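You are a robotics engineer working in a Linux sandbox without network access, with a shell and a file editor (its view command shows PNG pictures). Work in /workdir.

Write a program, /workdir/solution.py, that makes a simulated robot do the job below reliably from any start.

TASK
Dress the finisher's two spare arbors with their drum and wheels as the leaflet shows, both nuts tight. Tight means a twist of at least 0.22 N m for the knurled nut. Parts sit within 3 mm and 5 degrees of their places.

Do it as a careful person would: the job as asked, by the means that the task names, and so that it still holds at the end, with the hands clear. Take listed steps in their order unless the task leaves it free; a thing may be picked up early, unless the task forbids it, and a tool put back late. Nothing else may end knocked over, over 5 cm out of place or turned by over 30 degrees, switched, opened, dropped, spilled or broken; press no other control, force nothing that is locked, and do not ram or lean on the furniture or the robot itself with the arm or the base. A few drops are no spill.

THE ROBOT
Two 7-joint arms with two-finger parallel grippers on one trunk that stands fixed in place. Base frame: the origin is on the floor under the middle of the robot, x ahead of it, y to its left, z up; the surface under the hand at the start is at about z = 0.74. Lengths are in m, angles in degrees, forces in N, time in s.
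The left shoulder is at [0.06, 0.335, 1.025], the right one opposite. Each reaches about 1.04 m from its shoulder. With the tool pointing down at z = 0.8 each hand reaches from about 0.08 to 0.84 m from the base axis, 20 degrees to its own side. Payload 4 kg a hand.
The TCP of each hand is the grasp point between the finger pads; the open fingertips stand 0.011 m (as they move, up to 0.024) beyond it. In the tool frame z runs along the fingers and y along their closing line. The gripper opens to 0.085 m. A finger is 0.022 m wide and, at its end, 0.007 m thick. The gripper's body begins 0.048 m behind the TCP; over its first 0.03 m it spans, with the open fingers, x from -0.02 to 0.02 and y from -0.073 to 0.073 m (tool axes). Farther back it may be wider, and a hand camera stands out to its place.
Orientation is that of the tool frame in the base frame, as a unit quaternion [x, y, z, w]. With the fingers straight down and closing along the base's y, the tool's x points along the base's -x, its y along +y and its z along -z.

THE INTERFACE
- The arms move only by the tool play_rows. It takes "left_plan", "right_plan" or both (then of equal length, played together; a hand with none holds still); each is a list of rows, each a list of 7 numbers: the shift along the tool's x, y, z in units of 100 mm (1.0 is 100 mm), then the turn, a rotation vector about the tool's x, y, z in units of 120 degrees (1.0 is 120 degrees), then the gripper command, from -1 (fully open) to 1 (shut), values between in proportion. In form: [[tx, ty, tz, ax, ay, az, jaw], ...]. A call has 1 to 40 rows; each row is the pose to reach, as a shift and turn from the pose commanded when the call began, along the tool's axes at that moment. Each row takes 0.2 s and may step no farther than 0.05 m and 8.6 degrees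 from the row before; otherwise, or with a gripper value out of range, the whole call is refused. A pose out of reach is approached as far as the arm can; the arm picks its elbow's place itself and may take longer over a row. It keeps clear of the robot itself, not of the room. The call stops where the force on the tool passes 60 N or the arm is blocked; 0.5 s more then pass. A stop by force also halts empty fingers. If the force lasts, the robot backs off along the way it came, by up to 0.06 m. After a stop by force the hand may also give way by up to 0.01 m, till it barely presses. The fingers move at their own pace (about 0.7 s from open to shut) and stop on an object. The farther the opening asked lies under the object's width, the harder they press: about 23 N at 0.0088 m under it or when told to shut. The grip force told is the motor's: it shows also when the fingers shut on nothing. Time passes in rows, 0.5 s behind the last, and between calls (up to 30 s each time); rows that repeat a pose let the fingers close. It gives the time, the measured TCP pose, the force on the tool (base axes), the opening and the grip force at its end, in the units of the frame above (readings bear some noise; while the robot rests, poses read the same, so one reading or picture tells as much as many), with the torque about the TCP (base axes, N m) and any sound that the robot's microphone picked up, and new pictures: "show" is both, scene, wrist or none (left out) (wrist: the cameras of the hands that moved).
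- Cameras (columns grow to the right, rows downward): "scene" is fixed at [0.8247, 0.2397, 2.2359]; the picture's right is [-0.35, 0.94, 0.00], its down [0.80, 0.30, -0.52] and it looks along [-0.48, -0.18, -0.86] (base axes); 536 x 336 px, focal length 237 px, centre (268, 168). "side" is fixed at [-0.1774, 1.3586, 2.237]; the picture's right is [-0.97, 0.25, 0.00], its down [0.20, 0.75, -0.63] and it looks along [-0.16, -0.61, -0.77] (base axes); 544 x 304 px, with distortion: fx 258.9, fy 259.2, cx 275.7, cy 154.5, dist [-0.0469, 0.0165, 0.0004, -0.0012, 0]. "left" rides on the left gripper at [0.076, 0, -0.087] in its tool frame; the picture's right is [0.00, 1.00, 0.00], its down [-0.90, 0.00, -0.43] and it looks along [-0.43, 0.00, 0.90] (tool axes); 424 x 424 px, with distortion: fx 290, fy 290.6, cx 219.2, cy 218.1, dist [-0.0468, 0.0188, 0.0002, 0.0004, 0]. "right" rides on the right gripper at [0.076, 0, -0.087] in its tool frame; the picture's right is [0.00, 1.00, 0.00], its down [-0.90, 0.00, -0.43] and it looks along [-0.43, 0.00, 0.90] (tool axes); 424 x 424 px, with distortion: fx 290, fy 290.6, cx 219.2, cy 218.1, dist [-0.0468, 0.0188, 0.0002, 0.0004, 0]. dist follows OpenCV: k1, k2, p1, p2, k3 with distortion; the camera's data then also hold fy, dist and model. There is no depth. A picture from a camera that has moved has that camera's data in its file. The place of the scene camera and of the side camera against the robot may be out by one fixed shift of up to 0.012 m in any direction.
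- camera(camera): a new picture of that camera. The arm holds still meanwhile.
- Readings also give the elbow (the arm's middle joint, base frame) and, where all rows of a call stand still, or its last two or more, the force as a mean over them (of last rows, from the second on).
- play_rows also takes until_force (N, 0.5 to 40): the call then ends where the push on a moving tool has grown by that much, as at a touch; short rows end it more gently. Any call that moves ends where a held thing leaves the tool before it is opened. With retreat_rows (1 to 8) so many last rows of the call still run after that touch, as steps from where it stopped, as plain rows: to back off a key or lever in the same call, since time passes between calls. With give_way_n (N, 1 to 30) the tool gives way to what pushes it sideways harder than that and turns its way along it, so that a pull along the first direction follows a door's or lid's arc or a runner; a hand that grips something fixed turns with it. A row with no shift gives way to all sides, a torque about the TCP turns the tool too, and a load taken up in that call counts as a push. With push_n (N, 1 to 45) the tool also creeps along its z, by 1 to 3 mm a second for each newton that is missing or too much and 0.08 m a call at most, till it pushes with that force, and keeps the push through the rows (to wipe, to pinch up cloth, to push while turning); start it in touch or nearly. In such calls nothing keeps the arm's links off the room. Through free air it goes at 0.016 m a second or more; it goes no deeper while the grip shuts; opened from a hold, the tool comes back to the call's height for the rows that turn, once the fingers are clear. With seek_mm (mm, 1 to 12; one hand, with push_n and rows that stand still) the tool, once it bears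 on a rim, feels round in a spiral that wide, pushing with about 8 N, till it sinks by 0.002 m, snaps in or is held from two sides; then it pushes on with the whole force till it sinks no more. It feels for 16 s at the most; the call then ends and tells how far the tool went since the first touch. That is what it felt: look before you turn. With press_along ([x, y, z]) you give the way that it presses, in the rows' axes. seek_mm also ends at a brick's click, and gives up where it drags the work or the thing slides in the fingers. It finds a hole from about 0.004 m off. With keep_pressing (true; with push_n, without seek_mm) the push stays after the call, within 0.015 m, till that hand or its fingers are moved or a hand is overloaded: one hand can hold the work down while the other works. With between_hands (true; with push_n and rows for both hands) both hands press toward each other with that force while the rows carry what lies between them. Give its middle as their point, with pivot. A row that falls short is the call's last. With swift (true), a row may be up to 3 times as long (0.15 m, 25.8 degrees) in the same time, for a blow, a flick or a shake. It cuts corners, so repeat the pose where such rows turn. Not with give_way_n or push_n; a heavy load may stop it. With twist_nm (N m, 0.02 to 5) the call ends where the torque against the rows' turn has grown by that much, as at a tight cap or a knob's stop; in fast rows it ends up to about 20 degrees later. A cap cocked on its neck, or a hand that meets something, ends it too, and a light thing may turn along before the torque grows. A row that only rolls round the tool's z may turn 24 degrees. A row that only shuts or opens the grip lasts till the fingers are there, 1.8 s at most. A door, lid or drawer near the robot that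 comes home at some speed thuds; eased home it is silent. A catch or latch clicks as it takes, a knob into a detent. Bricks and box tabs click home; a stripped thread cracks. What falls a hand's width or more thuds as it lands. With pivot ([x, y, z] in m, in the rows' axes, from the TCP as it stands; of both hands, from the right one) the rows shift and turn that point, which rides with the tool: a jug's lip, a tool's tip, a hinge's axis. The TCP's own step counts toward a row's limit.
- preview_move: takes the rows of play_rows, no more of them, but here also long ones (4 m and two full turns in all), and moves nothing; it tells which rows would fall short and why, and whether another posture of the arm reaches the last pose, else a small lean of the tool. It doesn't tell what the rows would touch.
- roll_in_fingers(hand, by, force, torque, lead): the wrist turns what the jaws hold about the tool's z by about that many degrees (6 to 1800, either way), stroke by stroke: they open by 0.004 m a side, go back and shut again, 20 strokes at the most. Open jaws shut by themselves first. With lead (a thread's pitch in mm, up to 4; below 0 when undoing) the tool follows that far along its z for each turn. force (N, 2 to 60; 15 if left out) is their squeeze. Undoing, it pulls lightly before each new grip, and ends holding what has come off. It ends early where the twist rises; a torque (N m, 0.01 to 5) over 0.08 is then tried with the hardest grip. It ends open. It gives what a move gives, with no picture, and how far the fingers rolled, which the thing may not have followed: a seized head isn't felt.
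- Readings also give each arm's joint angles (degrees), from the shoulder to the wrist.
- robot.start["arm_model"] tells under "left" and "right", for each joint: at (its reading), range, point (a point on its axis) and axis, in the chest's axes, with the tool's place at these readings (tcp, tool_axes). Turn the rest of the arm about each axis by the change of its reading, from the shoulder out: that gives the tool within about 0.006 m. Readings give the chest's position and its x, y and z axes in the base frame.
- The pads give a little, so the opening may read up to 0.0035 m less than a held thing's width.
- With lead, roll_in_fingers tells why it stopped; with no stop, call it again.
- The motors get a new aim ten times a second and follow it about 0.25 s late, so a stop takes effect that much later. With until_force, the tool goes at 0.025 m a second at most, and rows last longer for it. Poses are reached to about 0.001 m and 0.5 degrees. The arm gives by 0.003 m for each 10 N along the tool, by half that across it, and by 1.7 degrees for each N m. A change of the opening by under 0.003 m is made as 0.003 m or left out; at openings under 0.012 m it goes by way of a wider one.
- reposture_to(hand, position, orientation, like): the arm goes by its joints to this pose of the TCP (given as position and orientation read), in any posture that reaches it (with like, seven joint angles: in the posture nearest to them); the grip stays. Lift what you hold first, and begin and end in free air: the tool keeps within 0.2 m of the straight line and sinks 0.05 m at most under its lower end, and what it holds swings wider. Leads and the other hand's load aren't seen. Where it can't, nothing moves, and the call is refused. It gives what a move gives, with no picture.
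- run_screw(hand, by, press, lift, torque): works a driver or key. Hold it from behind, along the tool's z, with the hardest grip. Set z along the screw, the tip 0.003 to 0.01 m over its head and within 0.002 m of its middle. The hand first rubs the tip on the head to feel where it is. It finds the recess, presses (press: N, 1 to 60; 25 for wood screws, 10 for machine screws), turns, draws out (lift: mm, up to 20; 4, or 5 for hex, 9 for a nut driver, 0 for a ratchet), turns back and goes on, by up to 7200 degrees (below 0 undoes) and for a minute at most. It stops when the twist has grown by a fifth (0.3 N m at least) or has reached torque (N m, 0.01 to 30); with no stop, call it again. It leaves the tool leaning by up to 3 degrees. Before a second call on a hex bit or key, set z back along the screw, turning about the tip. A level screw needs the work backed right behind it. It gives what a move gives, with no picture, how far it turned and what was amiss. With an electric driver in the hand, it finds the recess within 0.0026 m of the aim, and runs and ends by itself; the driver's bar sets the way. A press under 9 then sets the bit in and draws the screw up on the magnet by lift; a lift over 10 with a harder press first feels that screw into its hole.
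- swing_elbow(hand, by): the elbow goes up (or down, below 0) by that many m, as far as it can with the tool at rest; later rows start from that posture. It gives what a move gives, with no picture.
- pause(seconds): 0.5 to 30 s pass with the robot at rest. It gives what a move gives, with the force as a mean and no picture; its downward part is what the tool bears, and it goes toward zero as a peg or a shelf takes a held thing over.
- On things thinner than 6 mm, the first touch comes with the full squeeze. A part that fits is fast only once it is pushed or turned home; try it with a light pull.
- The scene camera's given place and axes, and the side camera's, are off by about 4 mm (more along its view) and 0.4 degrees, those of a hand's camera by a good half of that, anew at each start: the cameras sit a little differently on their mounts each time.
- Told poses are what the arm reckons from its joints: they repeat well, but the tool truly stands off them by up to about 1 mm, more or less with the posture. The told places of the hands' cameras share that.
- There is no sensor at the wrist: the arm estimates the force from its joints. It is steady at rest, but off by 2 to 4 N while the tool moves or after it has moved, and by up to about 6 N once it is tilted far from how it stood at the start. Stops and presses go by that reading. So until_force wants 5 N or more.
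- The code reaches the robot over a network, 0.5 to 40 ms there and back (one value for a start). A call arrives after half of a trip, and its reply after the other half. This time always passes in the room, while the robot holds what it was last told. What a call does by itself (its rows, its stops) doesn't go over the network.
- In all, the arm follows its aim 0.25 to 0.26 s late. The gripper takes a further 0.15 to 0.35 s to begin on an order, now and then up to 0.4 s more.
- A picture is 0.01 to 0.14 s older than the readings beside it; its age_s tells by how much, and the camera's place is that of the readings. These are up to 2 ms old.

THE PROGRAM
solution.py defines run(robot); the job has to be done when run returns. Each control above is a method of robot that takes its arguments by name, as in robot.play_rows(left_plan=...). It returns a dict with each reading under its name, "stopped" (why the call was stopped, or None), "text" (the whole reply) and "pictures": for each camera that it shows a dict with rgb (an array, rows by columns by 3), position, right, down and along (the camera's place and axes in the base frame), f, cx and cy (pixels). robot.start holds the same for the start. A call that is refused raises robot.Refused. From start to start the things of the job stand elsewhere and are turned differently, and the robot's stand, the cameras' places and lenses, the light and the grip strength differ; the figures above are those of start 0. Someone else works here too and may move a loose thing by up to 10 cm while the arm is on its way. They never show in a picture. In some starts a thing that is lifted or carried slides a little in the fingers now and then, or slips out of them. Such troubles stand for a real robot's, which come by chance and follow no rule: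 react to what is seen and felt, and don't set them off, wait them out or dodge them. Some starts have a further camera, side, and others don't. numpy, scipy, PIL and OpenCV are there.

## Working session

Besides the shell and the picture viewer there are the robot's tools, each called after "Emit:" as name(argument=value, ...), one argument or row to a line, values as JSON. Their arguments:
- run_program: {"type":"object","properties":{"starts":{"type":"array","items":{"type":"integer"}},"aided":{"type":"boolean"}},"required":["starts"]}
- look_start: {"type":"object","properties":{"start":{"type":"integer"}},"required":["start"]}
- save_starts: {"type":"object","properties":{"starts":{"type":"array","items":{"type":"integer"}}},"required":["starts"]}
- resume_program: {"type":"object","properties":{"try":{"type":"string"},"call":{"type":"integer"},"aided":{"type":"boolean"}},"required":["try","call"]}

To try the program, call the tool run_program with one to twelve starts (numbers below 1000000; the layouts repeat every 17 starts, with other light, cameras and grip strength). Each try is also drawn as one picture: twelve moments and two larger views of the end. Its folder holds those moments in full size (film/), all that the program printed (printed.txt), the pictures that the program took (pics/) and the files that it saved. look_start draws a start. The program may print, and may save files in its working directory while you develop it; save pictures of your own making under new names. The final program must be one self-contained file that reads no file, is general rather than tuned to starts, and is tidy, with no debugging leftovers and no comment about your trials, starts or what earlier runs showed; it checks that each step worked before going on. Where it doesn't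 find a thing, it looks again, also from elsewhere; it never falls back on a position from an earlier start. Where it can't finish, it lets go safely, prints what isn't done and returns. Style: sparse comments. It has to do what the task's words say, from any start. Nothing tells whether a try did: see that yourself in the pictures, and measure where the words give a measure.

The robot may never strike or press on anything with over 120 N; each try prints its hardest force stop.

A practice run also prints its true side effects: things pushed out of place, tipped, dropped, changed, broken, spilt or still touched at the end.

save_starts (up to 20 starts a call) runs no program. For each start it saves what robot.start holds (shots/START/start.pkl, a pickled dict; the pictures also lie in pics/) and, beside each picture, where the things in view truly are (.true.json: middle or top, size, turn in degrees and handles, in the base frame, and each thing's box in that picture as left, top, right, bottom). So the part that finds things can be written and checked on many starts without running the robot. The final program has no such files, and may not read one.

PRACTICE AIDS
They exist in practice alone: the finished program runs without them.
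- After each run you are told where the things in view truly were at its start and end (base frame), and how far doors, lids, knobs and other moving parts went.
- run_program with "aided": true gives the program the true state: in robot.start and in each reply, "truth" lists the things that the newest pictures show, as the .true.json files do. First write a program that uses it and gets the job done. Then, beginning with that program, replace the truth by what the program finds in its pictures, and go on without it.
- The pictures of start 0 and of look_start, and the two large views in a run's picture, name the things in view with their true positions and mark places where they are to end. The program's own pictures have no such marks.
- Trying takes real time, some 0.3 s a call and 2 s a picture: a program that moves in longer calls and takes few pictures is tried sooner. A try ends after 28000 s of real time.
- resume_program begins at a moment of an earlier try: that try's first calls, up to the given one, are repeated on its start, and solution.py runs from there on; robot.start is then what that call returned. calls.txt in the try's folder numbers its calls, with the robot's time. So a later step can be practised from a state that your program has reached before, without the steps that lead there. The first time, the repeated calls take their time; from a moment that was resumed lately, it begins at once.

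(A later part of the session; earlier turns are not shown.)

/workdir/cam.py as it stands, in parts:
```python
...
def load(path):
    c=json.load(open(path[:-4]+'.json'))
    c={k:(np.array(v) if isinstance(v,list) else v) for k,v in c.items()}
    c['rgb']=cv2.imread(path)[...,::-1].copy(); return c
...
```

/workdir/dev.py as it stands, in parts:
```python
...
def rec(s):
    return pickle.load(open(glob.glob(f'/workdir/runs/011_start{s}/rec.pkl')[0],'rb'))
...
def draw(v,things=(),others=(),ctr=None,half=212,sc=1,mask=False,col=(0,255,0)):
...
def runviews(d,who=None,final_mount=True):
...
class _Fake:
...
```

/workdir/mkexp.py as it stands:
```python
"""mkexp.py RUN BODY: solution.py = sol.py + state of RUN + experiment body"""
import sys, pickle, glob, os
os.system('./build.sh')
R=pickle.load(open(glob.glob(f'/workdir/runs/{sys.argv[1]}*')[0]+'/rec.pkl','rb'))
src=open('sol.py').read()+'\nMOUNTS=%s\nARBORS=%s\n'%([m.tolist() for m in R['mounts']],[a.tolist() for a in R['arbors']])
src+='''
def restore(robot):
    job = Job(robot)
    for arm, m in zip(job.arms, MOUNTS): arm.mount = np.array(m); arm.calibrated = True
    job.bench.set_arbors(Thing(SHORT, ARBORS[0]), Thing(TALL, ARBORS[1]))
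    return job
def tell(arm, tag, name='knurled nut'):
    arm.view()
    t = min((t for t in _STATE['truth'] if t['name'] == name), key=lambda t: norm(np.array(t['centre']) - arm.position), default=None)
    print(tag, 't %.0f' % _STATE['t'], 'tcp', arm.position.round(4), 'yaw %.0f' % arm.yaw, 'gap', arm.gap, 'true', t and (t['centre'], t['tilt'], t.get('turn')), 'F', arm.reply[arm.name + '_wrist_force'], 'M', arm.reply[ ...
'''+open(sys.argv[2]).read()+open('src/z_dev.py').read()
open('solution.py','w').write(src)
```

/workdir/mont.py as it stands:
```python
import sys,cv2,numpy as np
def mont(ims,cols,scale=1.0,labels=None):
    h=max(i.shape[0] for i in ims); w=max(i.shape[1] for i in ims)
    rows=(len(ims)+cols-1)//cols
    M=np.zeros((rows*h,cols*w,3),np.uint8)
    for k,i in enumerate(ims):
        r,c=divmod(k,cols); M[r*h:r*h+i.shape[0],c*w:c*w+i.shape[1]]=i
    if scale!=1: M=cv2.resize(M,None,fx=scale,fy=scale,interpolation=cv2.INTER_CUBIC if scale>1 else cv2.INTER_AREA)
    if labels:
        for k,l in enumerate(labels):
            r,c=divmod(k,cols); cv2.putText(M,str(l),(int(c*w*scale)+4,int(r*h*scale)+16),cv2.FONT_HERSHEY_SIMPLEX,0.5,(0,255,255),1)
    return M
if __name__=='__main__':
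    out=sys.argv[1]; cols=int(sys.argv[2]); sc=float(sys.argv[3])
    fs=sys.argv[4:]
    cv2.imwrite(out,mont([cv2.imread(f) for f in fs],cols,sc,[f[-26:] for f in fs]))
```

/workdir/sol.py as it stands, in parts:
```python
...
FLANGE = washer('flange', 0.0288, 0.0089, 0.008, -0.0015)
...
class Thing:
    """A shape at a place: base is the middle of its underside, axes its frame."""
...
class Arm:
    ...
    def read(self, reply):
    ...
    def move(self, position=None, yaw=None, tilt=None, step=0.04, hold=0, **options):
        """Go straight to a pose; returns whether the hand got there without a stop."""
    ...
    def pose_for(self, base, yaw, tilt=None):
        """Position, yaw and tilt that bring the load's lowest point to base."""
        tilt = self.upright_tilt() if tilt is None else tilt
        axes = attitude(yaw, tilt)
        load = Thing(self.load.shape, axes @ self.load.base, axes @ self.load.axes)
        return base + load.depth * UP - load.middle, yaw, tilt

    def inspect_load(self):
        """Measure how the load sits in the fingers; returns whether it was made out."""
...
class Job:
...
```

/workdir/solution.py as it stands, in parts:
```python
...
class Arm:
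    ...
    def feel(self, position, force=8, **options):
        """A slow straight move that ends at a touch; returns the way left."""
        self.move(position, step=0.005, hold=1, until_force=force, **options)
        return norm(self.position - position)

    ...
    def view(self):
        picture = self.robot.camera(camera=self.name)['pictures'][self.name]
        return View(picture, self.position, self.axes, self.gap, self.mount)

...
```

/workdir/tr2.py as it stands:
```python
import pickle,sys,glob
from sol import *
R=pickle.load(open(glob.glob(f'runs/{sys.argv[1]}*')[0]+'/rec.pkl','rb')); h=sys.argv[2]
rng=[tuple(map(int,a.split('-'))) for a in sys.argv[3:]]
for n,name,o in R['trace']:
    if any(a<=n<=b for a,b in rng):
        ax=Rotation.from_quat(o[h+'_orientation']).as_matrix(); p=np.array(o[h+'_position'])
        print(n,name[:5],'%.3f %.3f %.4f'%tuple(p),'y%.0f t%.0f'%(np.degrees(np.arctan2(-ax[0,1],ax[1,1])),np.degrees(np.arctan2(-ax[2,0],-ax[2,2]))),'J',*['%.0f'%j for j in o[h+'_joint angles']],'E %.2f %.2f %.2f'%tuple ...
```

View /workdir/runs/034_start58/film.png

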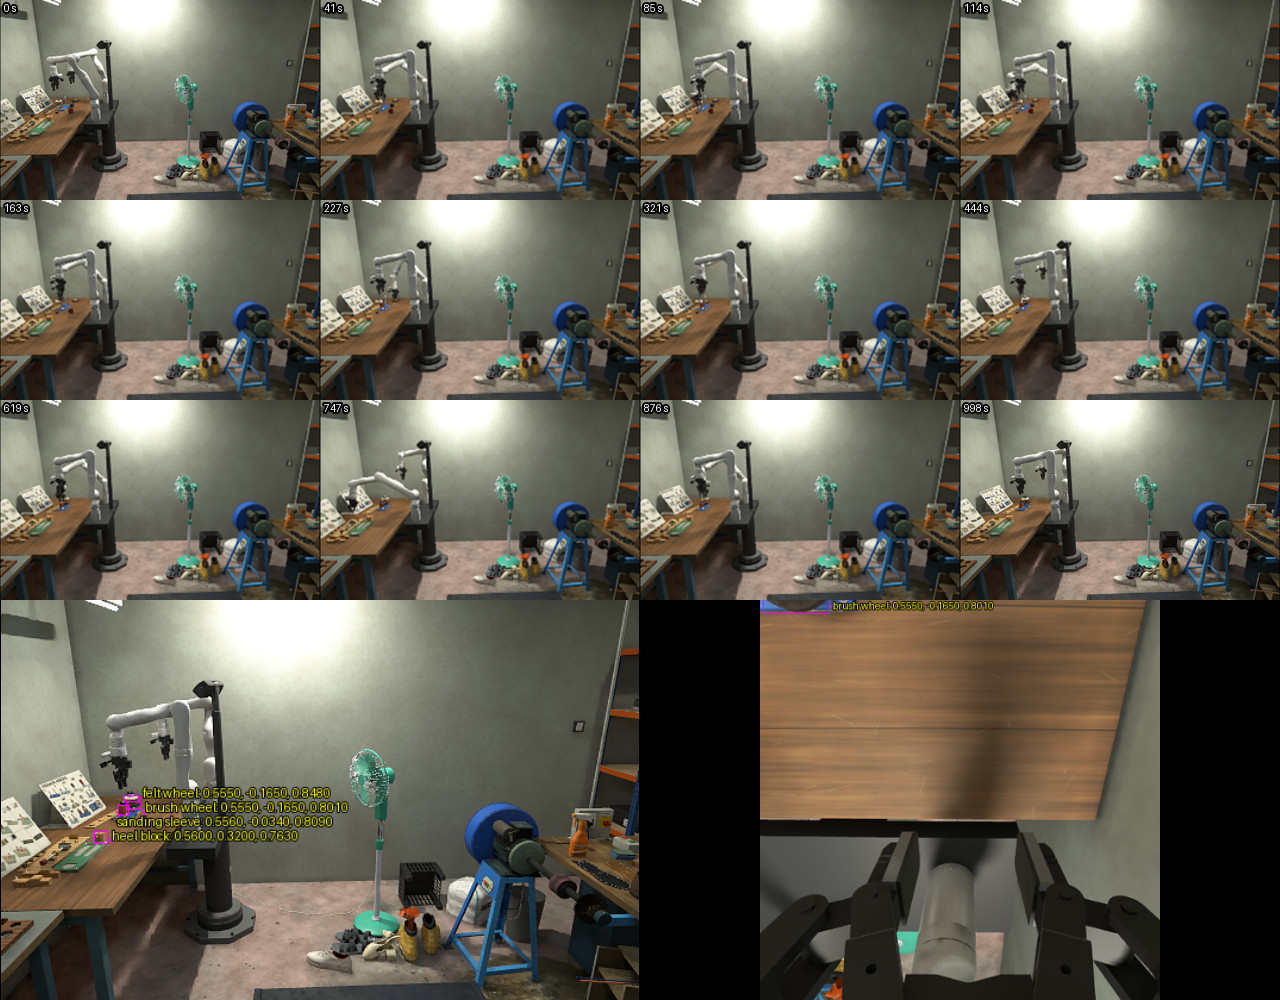

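```bash
cd /workdir && grep "#2[5-7][0-9] " runs/034_start58/log.txt | cut -c1-150;  python tr2.py 034_start58 right 256-269 | cut -c1-40,75-140; echo; grep "#2[6-8][0-9] " runs/034_start57/log.txt | cut -c1-150; python tr2.py 034_start57 right 272-283 | cut -c1-40,75-140; grep "#3[45][0-9] " runs/034_start54/log.txt | cut -c1-150; cat > t16.py <<'EOF'
from dev import *
rows=[]
for run,a,b in (('034_start58',262,274),('034_start57',276,288),('034_start54',346,358)):
    vs=[v for v in runviews(run,('inspect_load','find_on','pick')) if a-8<=v.r['n']<=b][-3:]
    print([(v.r['n'],v.r['who']) for v in vs])
    rows.append(np.hstack([draw(v,[],ctr=(*v.arbors[0].xy,0.84) if v.r['who']!='pick' else None,half=150,sc=1.1) for v in vs]))
cv2.imwrite('v/a.png',np.vstack(rows))
EOF
python t16.py
```

```text
  409 #252 track 0.88 [0.5 0.0 0.0]
  414 #256 pregrasp 0.78 [-0.0 -0.5 0.0]
  423 #263 load 0.81 [-0.5 -0.1 16.3] 0.4
  427 #266 down 0.0056 [0.5555 -0.0297 0.8368]
  428 #267 ! play the held thing left the tool; the commanded pose is now the  
  429 #268 LOST flange [0.5553 -0.0337 0.8554]
  439 #274 on flange 0.43 [0.3298 -0.0507 -0.9066] 1.3
  439 #274 fetch flange [0.7044 0.0846 0.7560] 0 left 159 0 0.0107
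  449 #279 track 0.92 [-2.8 0.7 0.0]
257 play_ 0.406 -0.030 0.7604 y-139 t0 J1.33 g 0.0564 29.1 F -0.6 0.9 1.6
258 play_ 0.406 -0.030 0.7604 y-139 t0 J1.33 g 0.0564 29.4 F -0.4 0.9 1.6
259 play_ 0.406 -0.030 0.9608 y-139 t0 J.41 g 0.0564 29.3 F 0.2 -0.2 -3.3
260 play_ 0.556 -0.034 0.9596 y180 t0 J  1.35 g 0.0564 28.3 F -0.8 0.7 -1.6
261 play_ 0.555 -0.035 0.8971 y-180 t-0 16 1.33 g 0.0564 28.4 F 0.7 0.6 -1.5
262 play_ 0.555 -0.034 0.8974 y180 t-0 J6 1.33 g 0.0564 28.8 F -0.2 -0.4 -1.1
264 play_ 0.555 -0.034 0.8856 y-180 t1 J16 1.32 g 0.0564 28.8 F -1.4 0.0 -1.1
265 play_ 0.556 -0.034 0.8863 y-180 t0 J6 1.32 g 0.0564 28.4 F -0.8 0.4 0.2
266 play_ 0.556 -0.030 0.8571 y-180 t0 J15 1.32 g 0.066 31.9 F -1.1 7.4 7.1
267 play_ 0.555 -0.034 0.8566 y-180 t0 J15 1.32 g 0.0396 0.0 F -0.6 -0.3 4.3
268 play_ 0.555 -0.034 0.8554 y-180 t0 J15 1.31 g 0.0456 0.6 F -0.1 1.1 3.7
269 play_ 0.555 -0.034 0.8552 y-180 t0 J15 1.31 g 0.0716 0.0 F -0.1 1.0 1.7

  437 #264 on felt wheel 0.87 [-0.0 -0.6 -1.3] 0.4
  437 #264 fetch flange [0.7120 -0.0807 0.7560] 0 right -159 0 0.0107
  443 #268 track 0.9 [-1.0 -0.2 0.0]
  448 #271 pregrasp 0.82 [-0.5 -0.1 0.0]
  456 #278 load 0.78 [-0.6 -0.0 14.5] 0.1
  461 #281 down 0.0035 [0.5555 -0.0326 0.8364]
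  462 #282 LOST flange [0.5561 -0.0327 0.8549]
  471 #288 on flange 0.39 [-0.4 0.1 -0.1] 1
272 play_ 0.711 -0.080 0.7746 y-159 t0 J.17 g 0.0572 35.0 F -0.2 0.5 -0.3
273 play_ 0.711 -0.080 0.7746 y-159 t0 J.17 g 0.0572 35.1 F -0.1 0.6 -0.3
274 play_ 0.698 -0.086 0.9601 y-159 t0 J.22 g 0.0572 34.7 F -1.5 1.5 -1.1
275 play_ 0.555 -0.033 0.9594 y-180 t-0 9 1.35 g 0.0572 34.6 F -2.3 0.2 -1.8
276 play_ 0.555 -0.033 0.8960 y-180 t0 J 1.33 g 0.0572 34.6 F -3.0 0.8 -1.8
277 play_ 0.556 -0.033 0.8955 y180 t0 J 1.33 g 0.0572 34.7 F -2.4 0.2 -1.0
279 play_ 0.555 -0.033 0.8838 y-180 t0 J 1.33 g 0.0572 34.2 F -1.0 -0.1 -1.6
280 play_ 0.555 -0.033 0.8833 y-180 t0 J 1.33 g 0.0572 34.9 F -1.0 -0.1 -2.1
281 play_ 0.556 -0.033 0.8549 y-180 t0 J 1.32 g 0.0461 0.4 F -2.5 2.1 0.7
282 play_ 0.556 -0.033 0.8549 y-180 t0 J 1.32 g 0.0461 0.0 F -2.5 2.2 0.2
283 play_ 0.556 -0.033 0.8549 y-180 t0 J 1.32 g 0.072 0.0 F -2.2 2.2 -0.3
  569 #343 track 0.9 [0.5 -1.0 0.0]
  574 #347 pregrasp 0.79 [-0.5 -0.4 0.0]
  580 #351 ! play the held thing left the tool; the commanded pose is now the  
  581 #352 LOST flange [0.5555 0.0660 0.9595]
  591 #358 on flange 0.47 [-0.0807 0.0193 -1.2749] 1.1
  591 #358 fetch flange [0.7171 -0.2021 0.7560] 0 right -169 0 0.0107
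[(263, 'inspect_load'), (272, 'find_on'), (274, 'find_on')]
[(278, 'inspect_load'), (286, 'find_on'), (288, 'find_on')]
[(347, 'pick'), (356, 'find_on'), (358, 'find_on')]
```

View /workdir/v/a.png

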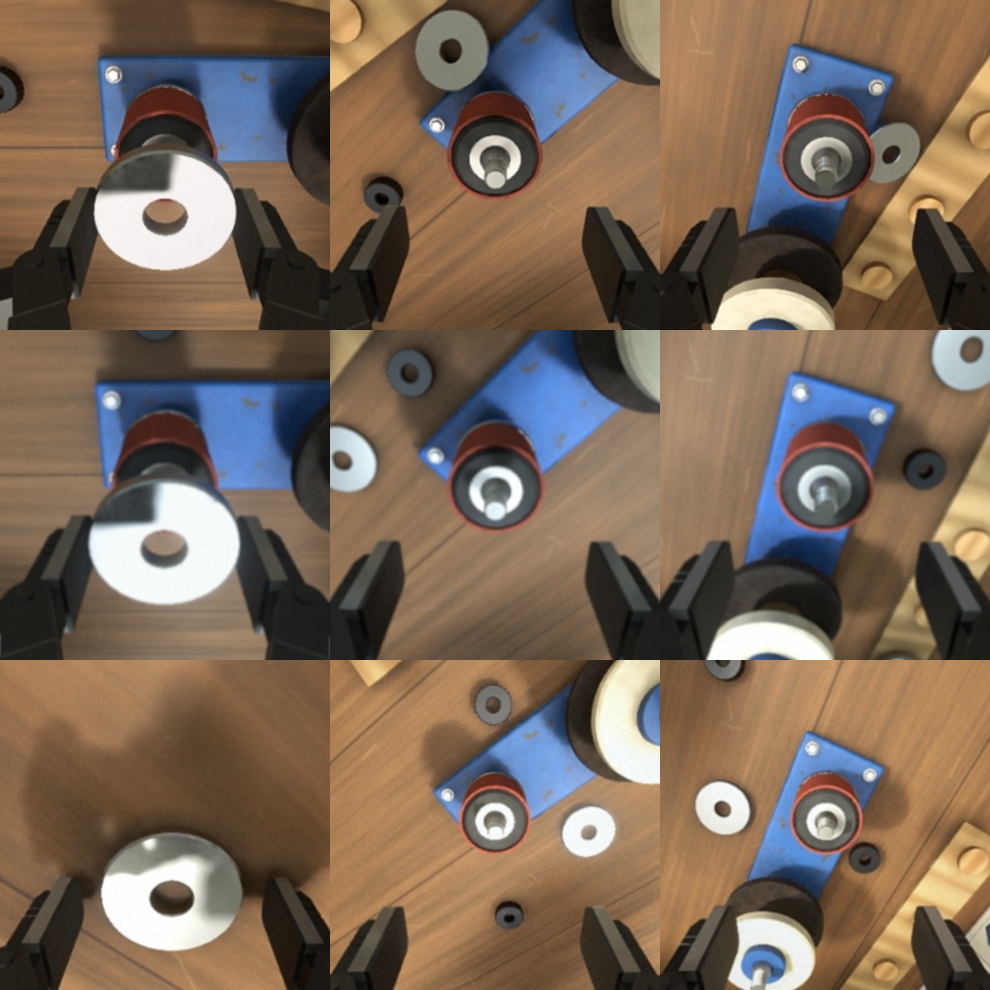

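```bash
cd /workdir; cat > exp5.py <<'EOF'
def run(robot):
    job = restore(robot)
    arm = job.worker
    arm.opening = 0.0456
    def say(tag):
        arm.view()
        T = [t for t in _STATE['truth'] if t['name'] == 'steel flange' and t['centre'][2] > 0.79 or t['name'] in ('sanding sleeve', 'rubber drum') and tag == 'start']
        print(tag, arm.position.round(4), [(t['centre'], t['tilt']) for t in T], arm.gap, arm.squeeze, arm.reply['right_wrist_force'], arm.stopped[:30])
    say('start')
    x, y = 0.5553, -0.0340
    for z in (0.876, 0.868, 0.863, 0.860, 0.858, 0.856, 0.854, 0.8525):
        arm.feel(np.array([x, y, z]))
        say(z)
        if arm.gap < 0.05: break
EOF
python mkexp.py 034_start58 exp5.py; grep -o "ARBORS=.*" solution.py
```

```text
ARBORS=[[0.5550080832260044, -0.033995432368217074, 0.74], [0.5551927370764576, -0.16608395544971463, 0.74]]
```

Emit:
resume_program(
  try="034_start58",
  call=265,
  aided=true,
)

```text
start 58: the program ran to its end; ended at 434 s after 17 calls; force stops 0; side effects: arbor flange1 is still touched; picture: runs/035_start58/film.png
truly, at the start (base frame, m): steel flange middle [0.703, 0.085, 0.76], turned -100.0 degrees; rubber drum middle [0.474, -0.153, 0.765], turned 2.0 degrees; sanding sleeve middle [0.407, 0.092, 0.765], turned 160.0 degrees; steel flange middle [0.687, -0.003, 0.76], turned -100.0 degrees; steel flange middle [0.671, -0.092, 0.76], turned -100.0 degrees; brush wheel middle [0.504, -0.389, 0.757], turned -131.0 degrees; brass spacer middle [0.673, 0.159, 0.747], turned -79.0 degrees; felt wheel middle [0.731, -0.379, 0.756], turned 10.0 degrees; steel flange middle [0.655, -0.181, 0.76], turned -100.0 degrees; knurled nut middle [0.812, 0.189, 0.747], turned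 -67.0 degrees; knurled nut middle [0.572, 0.094, 0.747], turned 116.0 degrees; heel block middle [0.56, 0.32, 0.763], turned -90.0 degrees; brass keeper middle [0.7, 0.31, 0.759], turned -90.0 degrees; thumb nut middle [0.665, 0.36, 0.753], turned -90.0 degrees; flange board middle [0.679, -0.048, 0.748], turned -100.0 degrees; toe link middle [0.7, 0.41, 0.759], turned -90.0 degrees
truly, at the end (base frame, m): steel flange middle [0.703, 0.085, 0.76], turned -100.0 degrees; sanding sleeve middle [0.555, -0.034, 0.809], turned 109.0 degrees; steel flange middle [0.555, -0.034, 0.838], turned 133.0 degrees; steel flange middle [0.555, -0.166, 0.78], turned -168.0 degrees; brush wheel middle [0.555, -0.165, 0.801], turned -121.0 degrees; brass spacer middle [0.555, -0.166, 0.825], turned -140.0 degrees; felt wheel middle [0.555, -0.165, 0.848], turned 14.0 degrees; steel flange middle [0.555, -0.034, 0.78], turned -166.0 degrees; knurled nut middle [0.812, 0.189, 0.747], turned -67.0 degrees; knurled nut middle [0.572, 0.094, 0.747], turned 116.0 degrees; flange board middle [0.679, -0.048, 0.748], turned -100.0 degrees; leaflet middle [0.881, -0.086, 0.873], turned -94.0 degrees; heel block middle [0.56, 0.32, 0.763], turned -90.0 degrees; brass keeper middle [0.7, 0.31, 0.759], turned -90.0 degrees; thumb nut middle [0.665, 0.36, 0.753], turned -90.0 degrees; thumb nut middle [0.73, 0.36, 0.753], turned -90.0 degrees
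start [ 0.5562 -0.0341  0.886 ] [([0.555, -0.034, 0.809], 0), ([0.554, -0.034, 0.809], 0), ([0.556, -0.034, 0.87], 0)] 0.0564 28.6 [-0.8, 0.4, 0.2] 
0.876 [ 0.5553 -0.0341  0.8751] [([0.555, -0.034, 0.859], 0)] 0.0564 28.5 [1.4, -0.5, 1.0] 
0.868 [ 0.5543 -0.0343  0.8684] [([0.554, -0.034, 0.852], 0)] 0.0564 28.2 [-0.2, 0.0, 0.7] 
0.863 [ 0.5557 -0.034   0.863 ] [([0.555, -0.034, 0.846], 0)] 0.0564 28.6 [-0.1, 0.3, -0.2] 
0.86 [ 0.5552 -0.0332  0.8595] [([0.555, -0.033, 0.843], 0)] 0.0564 29.2 [1.1, 1.4, -0.2] 
0.858 [ 0.5551 -0.0345  0.8585] [([0.555, -0.034, 0.842], 0)] 0.0564 29.1 [1.7, 1.8, 0.9] 
0.856 [ 0.556  -0.0338  0.8554] [([0.556, -0.034, 0.839], 0)] 0.0564 28.1 [0.4, 1.1, -1.0] 
0.854 [ 0.5549 -0.0338  0.8547] [([0.555, -0.034, 0.838], 0)] 0.0564 28.7 [0.5, 1.1, -1.4] 
0.8525 [ 0.5551 -0.0339  0.8546] [([0.555, -0.034, 0.838], 0)] 0.0564 28.9 [-1.0, 0.4, 3.6] 
t 434 calls 17 cpu 1
```

```bash
cd /workdir && cat > exp5.py <<'EOF'
def run(robot):
    job = restore(robot)
    arm = job.worker
    arm.opening = 0.0456
    print({k: v for k, v in robot.start.items() if k.startswith('right') or k in ('stopped', 'heard')})
    arm.view()
    print([(t['centre'], t['tilt']) for t in _STATE['truth'] if t['name'] == 'steel flange'])
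EOF
python mkexp.py 034_start58 exp5.py; sed -n '263,268p' runs/034_start58/calls.txt; ls runs/034_start58/film
```

```text
263 422.9 s camera
264 424.1 s play_rows
265 425.0 s play_rows
266 427.2 s play_rows
267 428.1 s play_rows
268 429.0 s play_rows
00_0s.png
01_41s.png
02_85s.png
03_114s.png
04_163s.png
05_227s.png
06_321s.png
07_444s.png
08_619s.png
09_747s.png
10_876s.png
11_998s.png
```

Emit:
resume_program(
  try="034_start58",
  call=266,
  aided=true,
)

```text
start 58: the program ran to its end; ended at 427 s after 1 calls; force stops 0; side effects: arbor sleeve is still touched; picture: runs/036_start58/film.png
truly, at the start (base frame, m): steel flange middle [0.703, 0.085, 0.76], turned -100.0 degrees; rubber drum middle [0.474, -0.153, 0.765], turned 2.0 degrees; sanding sleeve middle [0.407, 0.092, 0.765], turned 160.0 degrees; steel flange middle [0.687, -0.003, 0.76], turned -100.0 degrees; steel flange middle [0.671, -0.092, 0.76], turned -100.0 degrees; brush wheel middle [0.504, -0.389, 0.757], turned -131.0 degrees; brass spacer middle [0.673, 0.159, 0.747], turned -79.0 degrees; felt wheel middle [0.731, -0.379, 0.756], turned 10.0 degrees; steel flange middle [0.655, -0.181, 0.76], turned -100.0 degrees; knurled nut middle [0.812, 0.189, 0.747], turned -67.0 degrees; knurled nut middle [0.572, 0.094, 0.747], turned 116.0 degrees; heel block middle [0.56, 0.32, 0.763], turned -90.0 degrees; brass keeper middle [0.7, 0.31, 0.759], turned -90.0 degrees; thumb nut middle [0.665, 0.36, 0.753], turned -90.0 degrees; flange board middle [0.679, -0.048, 0.748], turned -100.0 degrees; toe link middle [0.7, 0.41, 0.759], turned -90.0 degrees
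truly, at the end (base frame, m): steel flange middle [0.703, 0.085, 0.76], turned -100.0 degrees; rubber drum middle [0.555, -0.033, 0.809], turned -23.0 degrees; sanding sleeve middle [0.555, -0.034, 0.809], turned 89.0 degrees; steel flange middle [0.559, -0.037, 0.884], turned 146.0 degrees; brush wheel middle [0.555, -0.165, 0.801], turned -121.0 degrees; felt wheel middle [0.555, -0.165, 0.848], turned 14.0 degrees; steel flange middle [0.555, -0.033, 0.78], turned -165.0 degrees; knurled nut middle [0.572, 0.094, 0.747], turned 116.0 degrees; flange board middle [0.679, -0.048, 0.748], turned -100.0 degrees; leaflet middle [0.881, -0.086, 0.873], turned -94.0 degrees; heel block middle [0.56, 0.32, 0.763], turned -90.0 degrees
{'stopped': None, 'right_position': [0.5559, -0.03, 0.8567], 'right_orientation': [1.0, 0.001, -0.001, -0.004], 'right_wrist_force': [-1.1, 7.4, 7.1], 'right_moment': [-0.58, -0.1, -0.17], 'right_finger_gap': 0.066, 'right_finger_force': 31.8, 'right_joint angles': [36.9, 46.1, 11.7, 72.9, -10.1, 61.8, -23.9], 'right_elbow': [0.3071, -0.1518, 1.315], "right joints allow a turn about the tool's z of": [180.0, -240.0]}
[([0.703, 0.085, 0.76], 0), ([0.558, -0.038, 0.883], 52), ([0.555, -0.033, 0.78], 0)]
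t 0 calls 1 cpu 1
```

```bash
cd /workdir && cat > t18.py <<'EOF'
from dev import *
import dev
v=[v for v in runviews('034_start58',('inspect_load',)) if v.r['n']==263][0]
job=Job(dev._Fake()); arm=job.worker
arm.position,arm.axes=v.tool; arm.gap=v.r['gap']; arm.load=Thing(FLANGE,*v.r['load'][1:]); arm.view=lambda: v
print(arm.inspect_load(), arm.load.middle)
print(arm.pose_for(np.array([*v.arbors[0].xy,0.833]),-180))
EOF
python t18.py; cat > exp5.py <<'EOF'
KEEP = 99
def run(robot):
    job = restore(robot)
    arm = job.worker
    arm.opening = 0.0456
    play = arm.play
    arm.play = lambda rows, **o: play(rows[:KEEP], **o)
    arm.feel(np.array(GOAL))
    print(arm.position, arm.gap, arm.squeeze, arm.reply['right_wrist_force'], arm.stopped)
    arm.view()
    print([(t['centre'], t['tilt']) for t in _STATE['truth'] if t['name'] == 'steel flange'])
EOF
```

```text
0.80933213 [-0.0005 -0.0001  0.0163]
(array([ 0.5556, -0.0341,  0.8533]), -180, np.float64(0.4050541283753262))
```

```bash
cd /workdir && sed -i 's/^KEEP = 99/KEEP = 3; GOAL = (0.5556, -0.0341, 0.8533)/' exp5.py && python mkexp.py 034_start58 exp5.py
```

```text
(no output)
```

Emit:
resume_program(
  try="034_start58",
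  call=265,
  aided=true,
)

```text
start 58: the program ran to its end; ended at 426 s after 2 calls; force stops 0; side effects: arbor flange1 is still touched; picture: runs/037_start58/film.png
truly, at the start (base frame, m): steel flange middle [0.703, 0.085, 0.76], turned -100.0 degrees; rubber drum middle [0.474, -0.153, 0.765], turned 2.0 degrees; sanding sleeve middle [0.407, 0.092, 0.765], turned 160.0 degrees; steel flange middle [0.687, -0.003, 0.76], turned -100.0 degrees; steel flange middle [0.671, -0.092, 0.76], turned -100.0 degrees; brush wheel middle [0.504, -0.389, 0.757], turned -131.0 degrees; brass spacer middle [0.673, 0.159, 0.747], turned -79.0 degrees; felt wheel middle [0.731, -0.379, 0.756], turned 10.0 degrees; steel flange middle [0.655, -0.181, 0.76], turned -100.0 degrees; knurled nut middle [0.812, 0.189, 0.747], turned -67.0 degrees; knurled nut middle [0.572, 0.094, 0.747], turned 116.0 degrees; heel block middle [0.56, 0.32, 0.763], turned -90.0 degrees; brass keeper middle [0.7, 0.31, 0.759], turned -90.0 degrees; thumb nut middle [0.665, 0.36, 0.753], turned -90.0 degrees; flange board middle [0.679, -0.048, 0.748], turned -100.0 degrees; toe link middle [0.7, 0.41, 0.759], turned -90.0 degrees
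truly, at the end (base frame, m): steel flange middle [0.703, 0.085, 0.76], turned -100.0 degrees; rubber drum middle [0.555, -0.034, 0.809], turned -20.0 degrees; sanding sleeve middle [0.554, -0.034, 0.809], turned 109.0 degrees; steel flange middle [0.555, -0.034, 0.855], turned 133.0 degrees; brush wheel middle [0.555, -0.165, 0.801], turned -121.0 degrees; felt wheel middle [0.555, -0.165, 0.848], turned 14.0 degrees; steel flange middle [0.555, -0.034, 0.78], turned -166.0 degrees; knurled nut middle [0.572, 0.094, 0.747], turned 116.0 degrees; flange board middle [0.679, -0.048, 0.748], turned -100.0 degrees; leaflet middle [0.881, -0.086, 0.873], turned -94.0 degrees; heel block middle [0.56, 0.32, 0.763], turned -90.0 degrees
[ 0.5557 -0.0342  0.8715] 0.0564 29.1 [1.9, -1.1, 1.0] 
[([0.703, 0.085, 0.76], 0), ([0.555, -0.034, 0.855], 0), ([0.555, -0.034, 0.78], 0)]
t 426 calls 2 cpu 1
```

```bash
cd /workdir && sed -i 's/^KEEP = 3/KEEP = 99/' exp5.py && python mkexp.py 034_start58 exp5.py
```

```text
(no output)
```

Emit:
resume_program(
  try="034_start58",
  call=265,
  aided=true,
)

```text
start 58: the program ran to its end; ended at 427 s after 2 calls; force stops 0; side effects: arbor flange1 is still touched; picture: runs/038_start58/film.png
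truly, at the start (base frame, m): steel flange middle [0.703, 0.085, 0.76], turned -100.0 degrees; rubber drum middle [0.474, -0.153, 0.765], turned 2.0 degrees; sanding sleeve middle [0.407, 0.092, 0.765], turned 160.0 degrees; steel flange middle [0.687, -0.003, 0.76], turned -100.0 degrees; steel flange middle [0.671, -0.092, 0.76], turned -100.0 degrees; brush wheel middle [0.504, -0.389, 0.757], turned -131.0 degrees; brass spacer middle [0.673, 0.159, 0.747], turned -79.0 degrees; felt wheel middle [0.731, -0.379, 0.756], turned 10.0 degrees; steel flange middle [0.655, -0.181, 0.76], turned -100.0 degrees; knurled nut middle [0.812, 0.189, 0.747], turned -67.0 degrees; knurled nut middle [0.572, 0.094, 0.747], turned 116.0 degrees; heel block middle [0.56, 0.32, 0.763], turned -90.0 degrees; brass keeper middle [0.7, 0.31, 0.759], turned -90.0 degrees; thumb nut middle [0.665, 0.36, 0.753], turned -90.0 degrees; flange board middle [0.679, -0.048, 0.748], turned -100.0 degrees; toe link middle [0.7, 0.41, 0.759], turned -90.0 degrees
truly, at the end (base frame, m): steel flange middle [0.703, 0.085, 0.76], turned -100.0 degrees; sanding sleeve middle [0.554, -0.034, 0.809], turned 109.0 degrees; steel flange middle [0.555, -0.034, 0.838], turned 133.0 degrees; brush wheel middle [0.555, -0.165, 0.801], turned -121.0 degrees; felt wheel middle [0.555, -0.165, 0.848], turned 14.0 degrees; steel flange middle [0.555, -0.034, 0.78], turned -165.0 degrees; knurled nut middle [0.572, 0.094, 0.747], turned 116.0 degrees; flange board middle [0.679, -0.048, 0.748], turned -100.0 degrees; leaflet middle [0.881, -0.086, 0.873], turned -94.0 degrees; heel block middle [0.56, 0.32, 0.763], turned -90.0 degrees
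[ 0.5552 -0.0341  0.8544] 0.0564 29.1 [0.5, 1.5, 3.6] 
[([0.703, 0.085, 0.76], 0), ([0.555, -0.034, 0.838], 0), ([0.555, -0.034, 0.78], 0)]
t 427 calls 2 cpu 0
```

```bash
cd /workdir && cat > exp5.py <<'EOF'
def run(robot):
    job = restore(robot)
    arm = job.worker
    arm.opening = 0.0456
    rng = np.random.default_rng(1)
    def bad(tag):
        if abs(arm.gap - 0.057) < 0.003: return False
        print(tag, arm.position, arm.gap, arm.squeeze, arm.reply['right_wrist_force'], arm.stopped)
        arm.view()
        print([(t['centre'], t['tilt']) for t in _STATE['truth'] if t['name'] == 'steel flange'])
        return True
    for name, z, n in (('shoulder', 0.8565, 120), ('seat', 0.8533, 120)):
        zs = []
        for k in range(n):
            xy = np.array([0.5553, -0.0340]) + rng.normal(0, 0.0003, 2)
            arm.move((*xy, 0.870), -180, 0.4, step=0.015, hold=1)
            if bad(f'{name} up {k}'): return
            arm.feel(np.array([*xy, z]))
            zs.append(arm.position[2])
            if bad(f'{name} down {k}'): return
        print(name, 'ok', np.percentile(zs, (0, 50, 100)), arm.gap)
EOF
python mkexp.py 034_start58 exp5.py
```

```text
(no output)
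```

Emit:
resume_program(
  try="034_start58",
  call=265,
  aided=true,
)

```text
start 58: the program ran to its end; ended at 1014 s after 480 calls; force stops 0; side effects: arbor flange1 is still touched; picture: runs/039_start58/film.png
truly, at the start (base frame, m): steel flange middle [0.703, 0.085, 0.76], turned -100.0 degrees; rubber drum middle [0.474, -0.153, 0.765], turned 2.0 degrees; sanding sleeve middle [0.407, 0.092, 0.765], turned 160.0 degrees; steel flange middle [0.687, -0.003, 0.76], turned -100.0 degrees; steel flange middle [0.671, -0.092, 0.76], turned -100.0 degrees; brush wheel middle [0.504, -0.389, 0.757], turned -131.0 degrees; brass spacer middle [0.673, 0.159, 0.747], turned -79.0 degrees; felt wheel middle [0.731, -0.379, 0.756], turned 10.0 degrees; steel flange middle [0.655, -0.181, 0.76], turned -100.0 degrees; knurled nut middle [0.812, 0.189, 0.747], turned -67.0 degrees; knurled nut middle [0.572, 0.094, 0.747], turned 116.0 degrees; heel block middle [0.56, 0.32, 0.763], turned -90.0 degrees; brass keeper middle [0.7, 0.31, 0.759], turned -90.0 degrees; thumb nut middle [0.665, 0.36, 0.753], turned -90.0 degrees; flange board middle [0.679, -0.048, 0.748], turned -100.0 degrees; toe link middle [0.7, 0.41, 0.759], turned -90.0 degrees
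truly, at the end (base frame, m): steel flange middle [0.703, 0.085, 0.76], turned -100.0 degrees; sanding sleeve middle [0.555, -0.033, 0.809], turned 133.0 degrees; steel flange middle [0.555, -0.034, 0.841], turned 135.0 degrees; brush wheel middle [0.555, -0.165, 0.801], turned -121.0 degrees; felt wheel middle [0.555, -0.165, 0.848], turned 14.0 degrees; steel flange middle [0.555, -0.033, 0.78], turned -138.0 degrees; knurled nut middle [0.572, 0.094, 0.747], turned 116.0 degrees; flange board middle [0.679, -0.048, 0.748], turned -100.0 degrees; leaflet middle [0.881, -0.086, 0.873], turned -94.0 degrees; heel block middle [0.56, 0.32, 0.763], turned -90.0 degrees
shoulder ok [0.8556 0.8564 0.8574] 0.056
seat ok [0.852  0.853  0.8541] 0.056
t 1014 calls 480 cpu 2
```

```bash
cd /workdir && cat > t18.py <<'EOF'
from dev import *
import dev
v=[v for v in runviews('034_start58',('inspect_load',)) if v.r['n']==263][0]
R=pickle.load(open('runs/034_start58/rec.pkl','rb'))
tr={n:o for n,_,o in R['trace']}
job=Job(dev._Fake()); arm=job.worker
arm.read(tr[262]); arm.load=Thing(FLANGE,*v.r['load'][1:]); arm.view=lambda: v
arm.inspect_load()
goal=arm.pose_for(np.array([*v.arbors[0].xy,0.833]),-180)[0]
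arm.read(tr[265])
def play(rows,**o): open('rows.py','w').write('ROWS=%r\n'%np.array(rows).tolist()); print(np.array(rows))
arm.play=play; arm.feel(goal)
EOF
python t18.py; cat > exp5_body.py <<'EOF'
def run(robot):
    job = restore(robot)
    arm = job.worker
    arm.opening = 0.0456
    arm.play(ROWS[:KEEP], until_force=8)
    print(arm.position, arm.gap, arm.squeeze, arm.reply['right_wrist_force'], arm.stopped, arm.reply['t'])
    arm.view()
    print([(t['centre'], t['tilt']) for t in _STATE['truth'] if t['name'] == 'steel flange'])
EOF
(echo "KEEP=99"; cat rows.py exp5_body.py) > exp5.py; python mkexp.py 034_start58 exp5.py
```

```text
[[-0.0007  0.0002  0.0471  0.0001 -0.     -0.    ]
 [-0.0015  0.0005  0.0942  0.0003 -0.     -0.    ]
 [-0.0022  0.0007  0.1413  0.0004 -0.     -0.    ]
 [-0.003   0.001   0.1883  0.0005  0.     -0.    ]
 [-0.0037  0.0012  0.2354  0.0007 -0.     -0.    ]
 [-0.0045  0.0014  0.2825  0.0008 -0.     -0.    ]
 [-0.0052  0.0017  0.3296  0.001  -0.     -0.    ]
 [-0.0052  0.0017  0.3296  0.001  -0.     -0.    ]]
```

Emit:
resume_program(
  try="034_start58",
  call=265,
  aided=true,
)

```text
start 58: the program ran to its end; ended at 427 s after 2 calls; force stops 0; side effects: arbor flange1 is still touched; picture: runs/040_start58/film.png
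truly, at the start (base frame, m): steel flange middle [0.703, 0.085, 0.76], turned -100.0 degrees; rubber drum middle [0.474, -0.153, 0.765], turned 2.0 degrees; sanding sleeve middle [0.407, 0.092, 0.765], turned 160.0 degrees; steel flange middle [0.687, -0.003, 0.76], turned -100.0 degrees; steel flange middle [0.671, -0.092, 0.76], turned -100.0 degrees; brush wheel middle [0.504, -0.389, 0.757], turned -131.0 degrees; brass spacer middle [0.673, 0.159, 0.747], turned -79.0 degrees; felt wheel middle [0.731, -0.379, 0.756], turned 10.0 degrees; steel flange middle [0.655, -0.181, 0.76], turned -100.0 degrees; knurled nut middle [0.812, 0.189, 0.747], turned -67.0 degrees; knurled nut middle [0.572, 0.094, 0.747], turned 116.0 degrees; heel block middle [0.56, 0.32, 0.763], turned -90.0 degrees; brass keeper middle [0.7, 0.31, 0.759], turned -90.0 degrees; thumb nut middle [0.665, 0.36, 0.753], turned -90.0 degrees; flange board middle [0.679, -0.048, 0.748], turned -100.0 degrees; toe link middle [0.7, 0.41, 0.759], turned -90.0 degrees
truly, at the end (base frame, m): steel flange middle [0.703, 0.085, 0.76], turned -100.0 degrees; sanding sleeve middle [0.555, -0.034, 0.809], turned 109.0 degrees; steel flange middle [0.555, -0.034, 0.838], turned 133.0 degrees; brush wheel middle [0.555, -0.165, 0.801], turned -121.0 degrees; felt wheel middle [0.555, -0.165, 0.848], turned 14.0 degrees; steel flange middle [0.555, -0.034, 0.78], turned -166.0 degrees; knurled nut middle [0.572, 0.094, 0.747], turned 116.0 degrees; flange board middle [0.679, -0.048, 0.748], turned -100.0 degrees; leaflet middle [0.881, -0.086, 0.873], turned -94.0 degrees; heel block middle [0.56, 0.32, 0.763], turned -90.0 degrees
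[ 0.5551 -0.0342  0.8545] 0.0564 29.1 [0.5, 1.1, 4.2]  427.1
[([0.703, 0.085, 0.76], 0), ([0.555, -0.034, 0.838], 0), ([0.555, -0.034, 0.78], 0)]
t 427 calls 2 cpu 0
```

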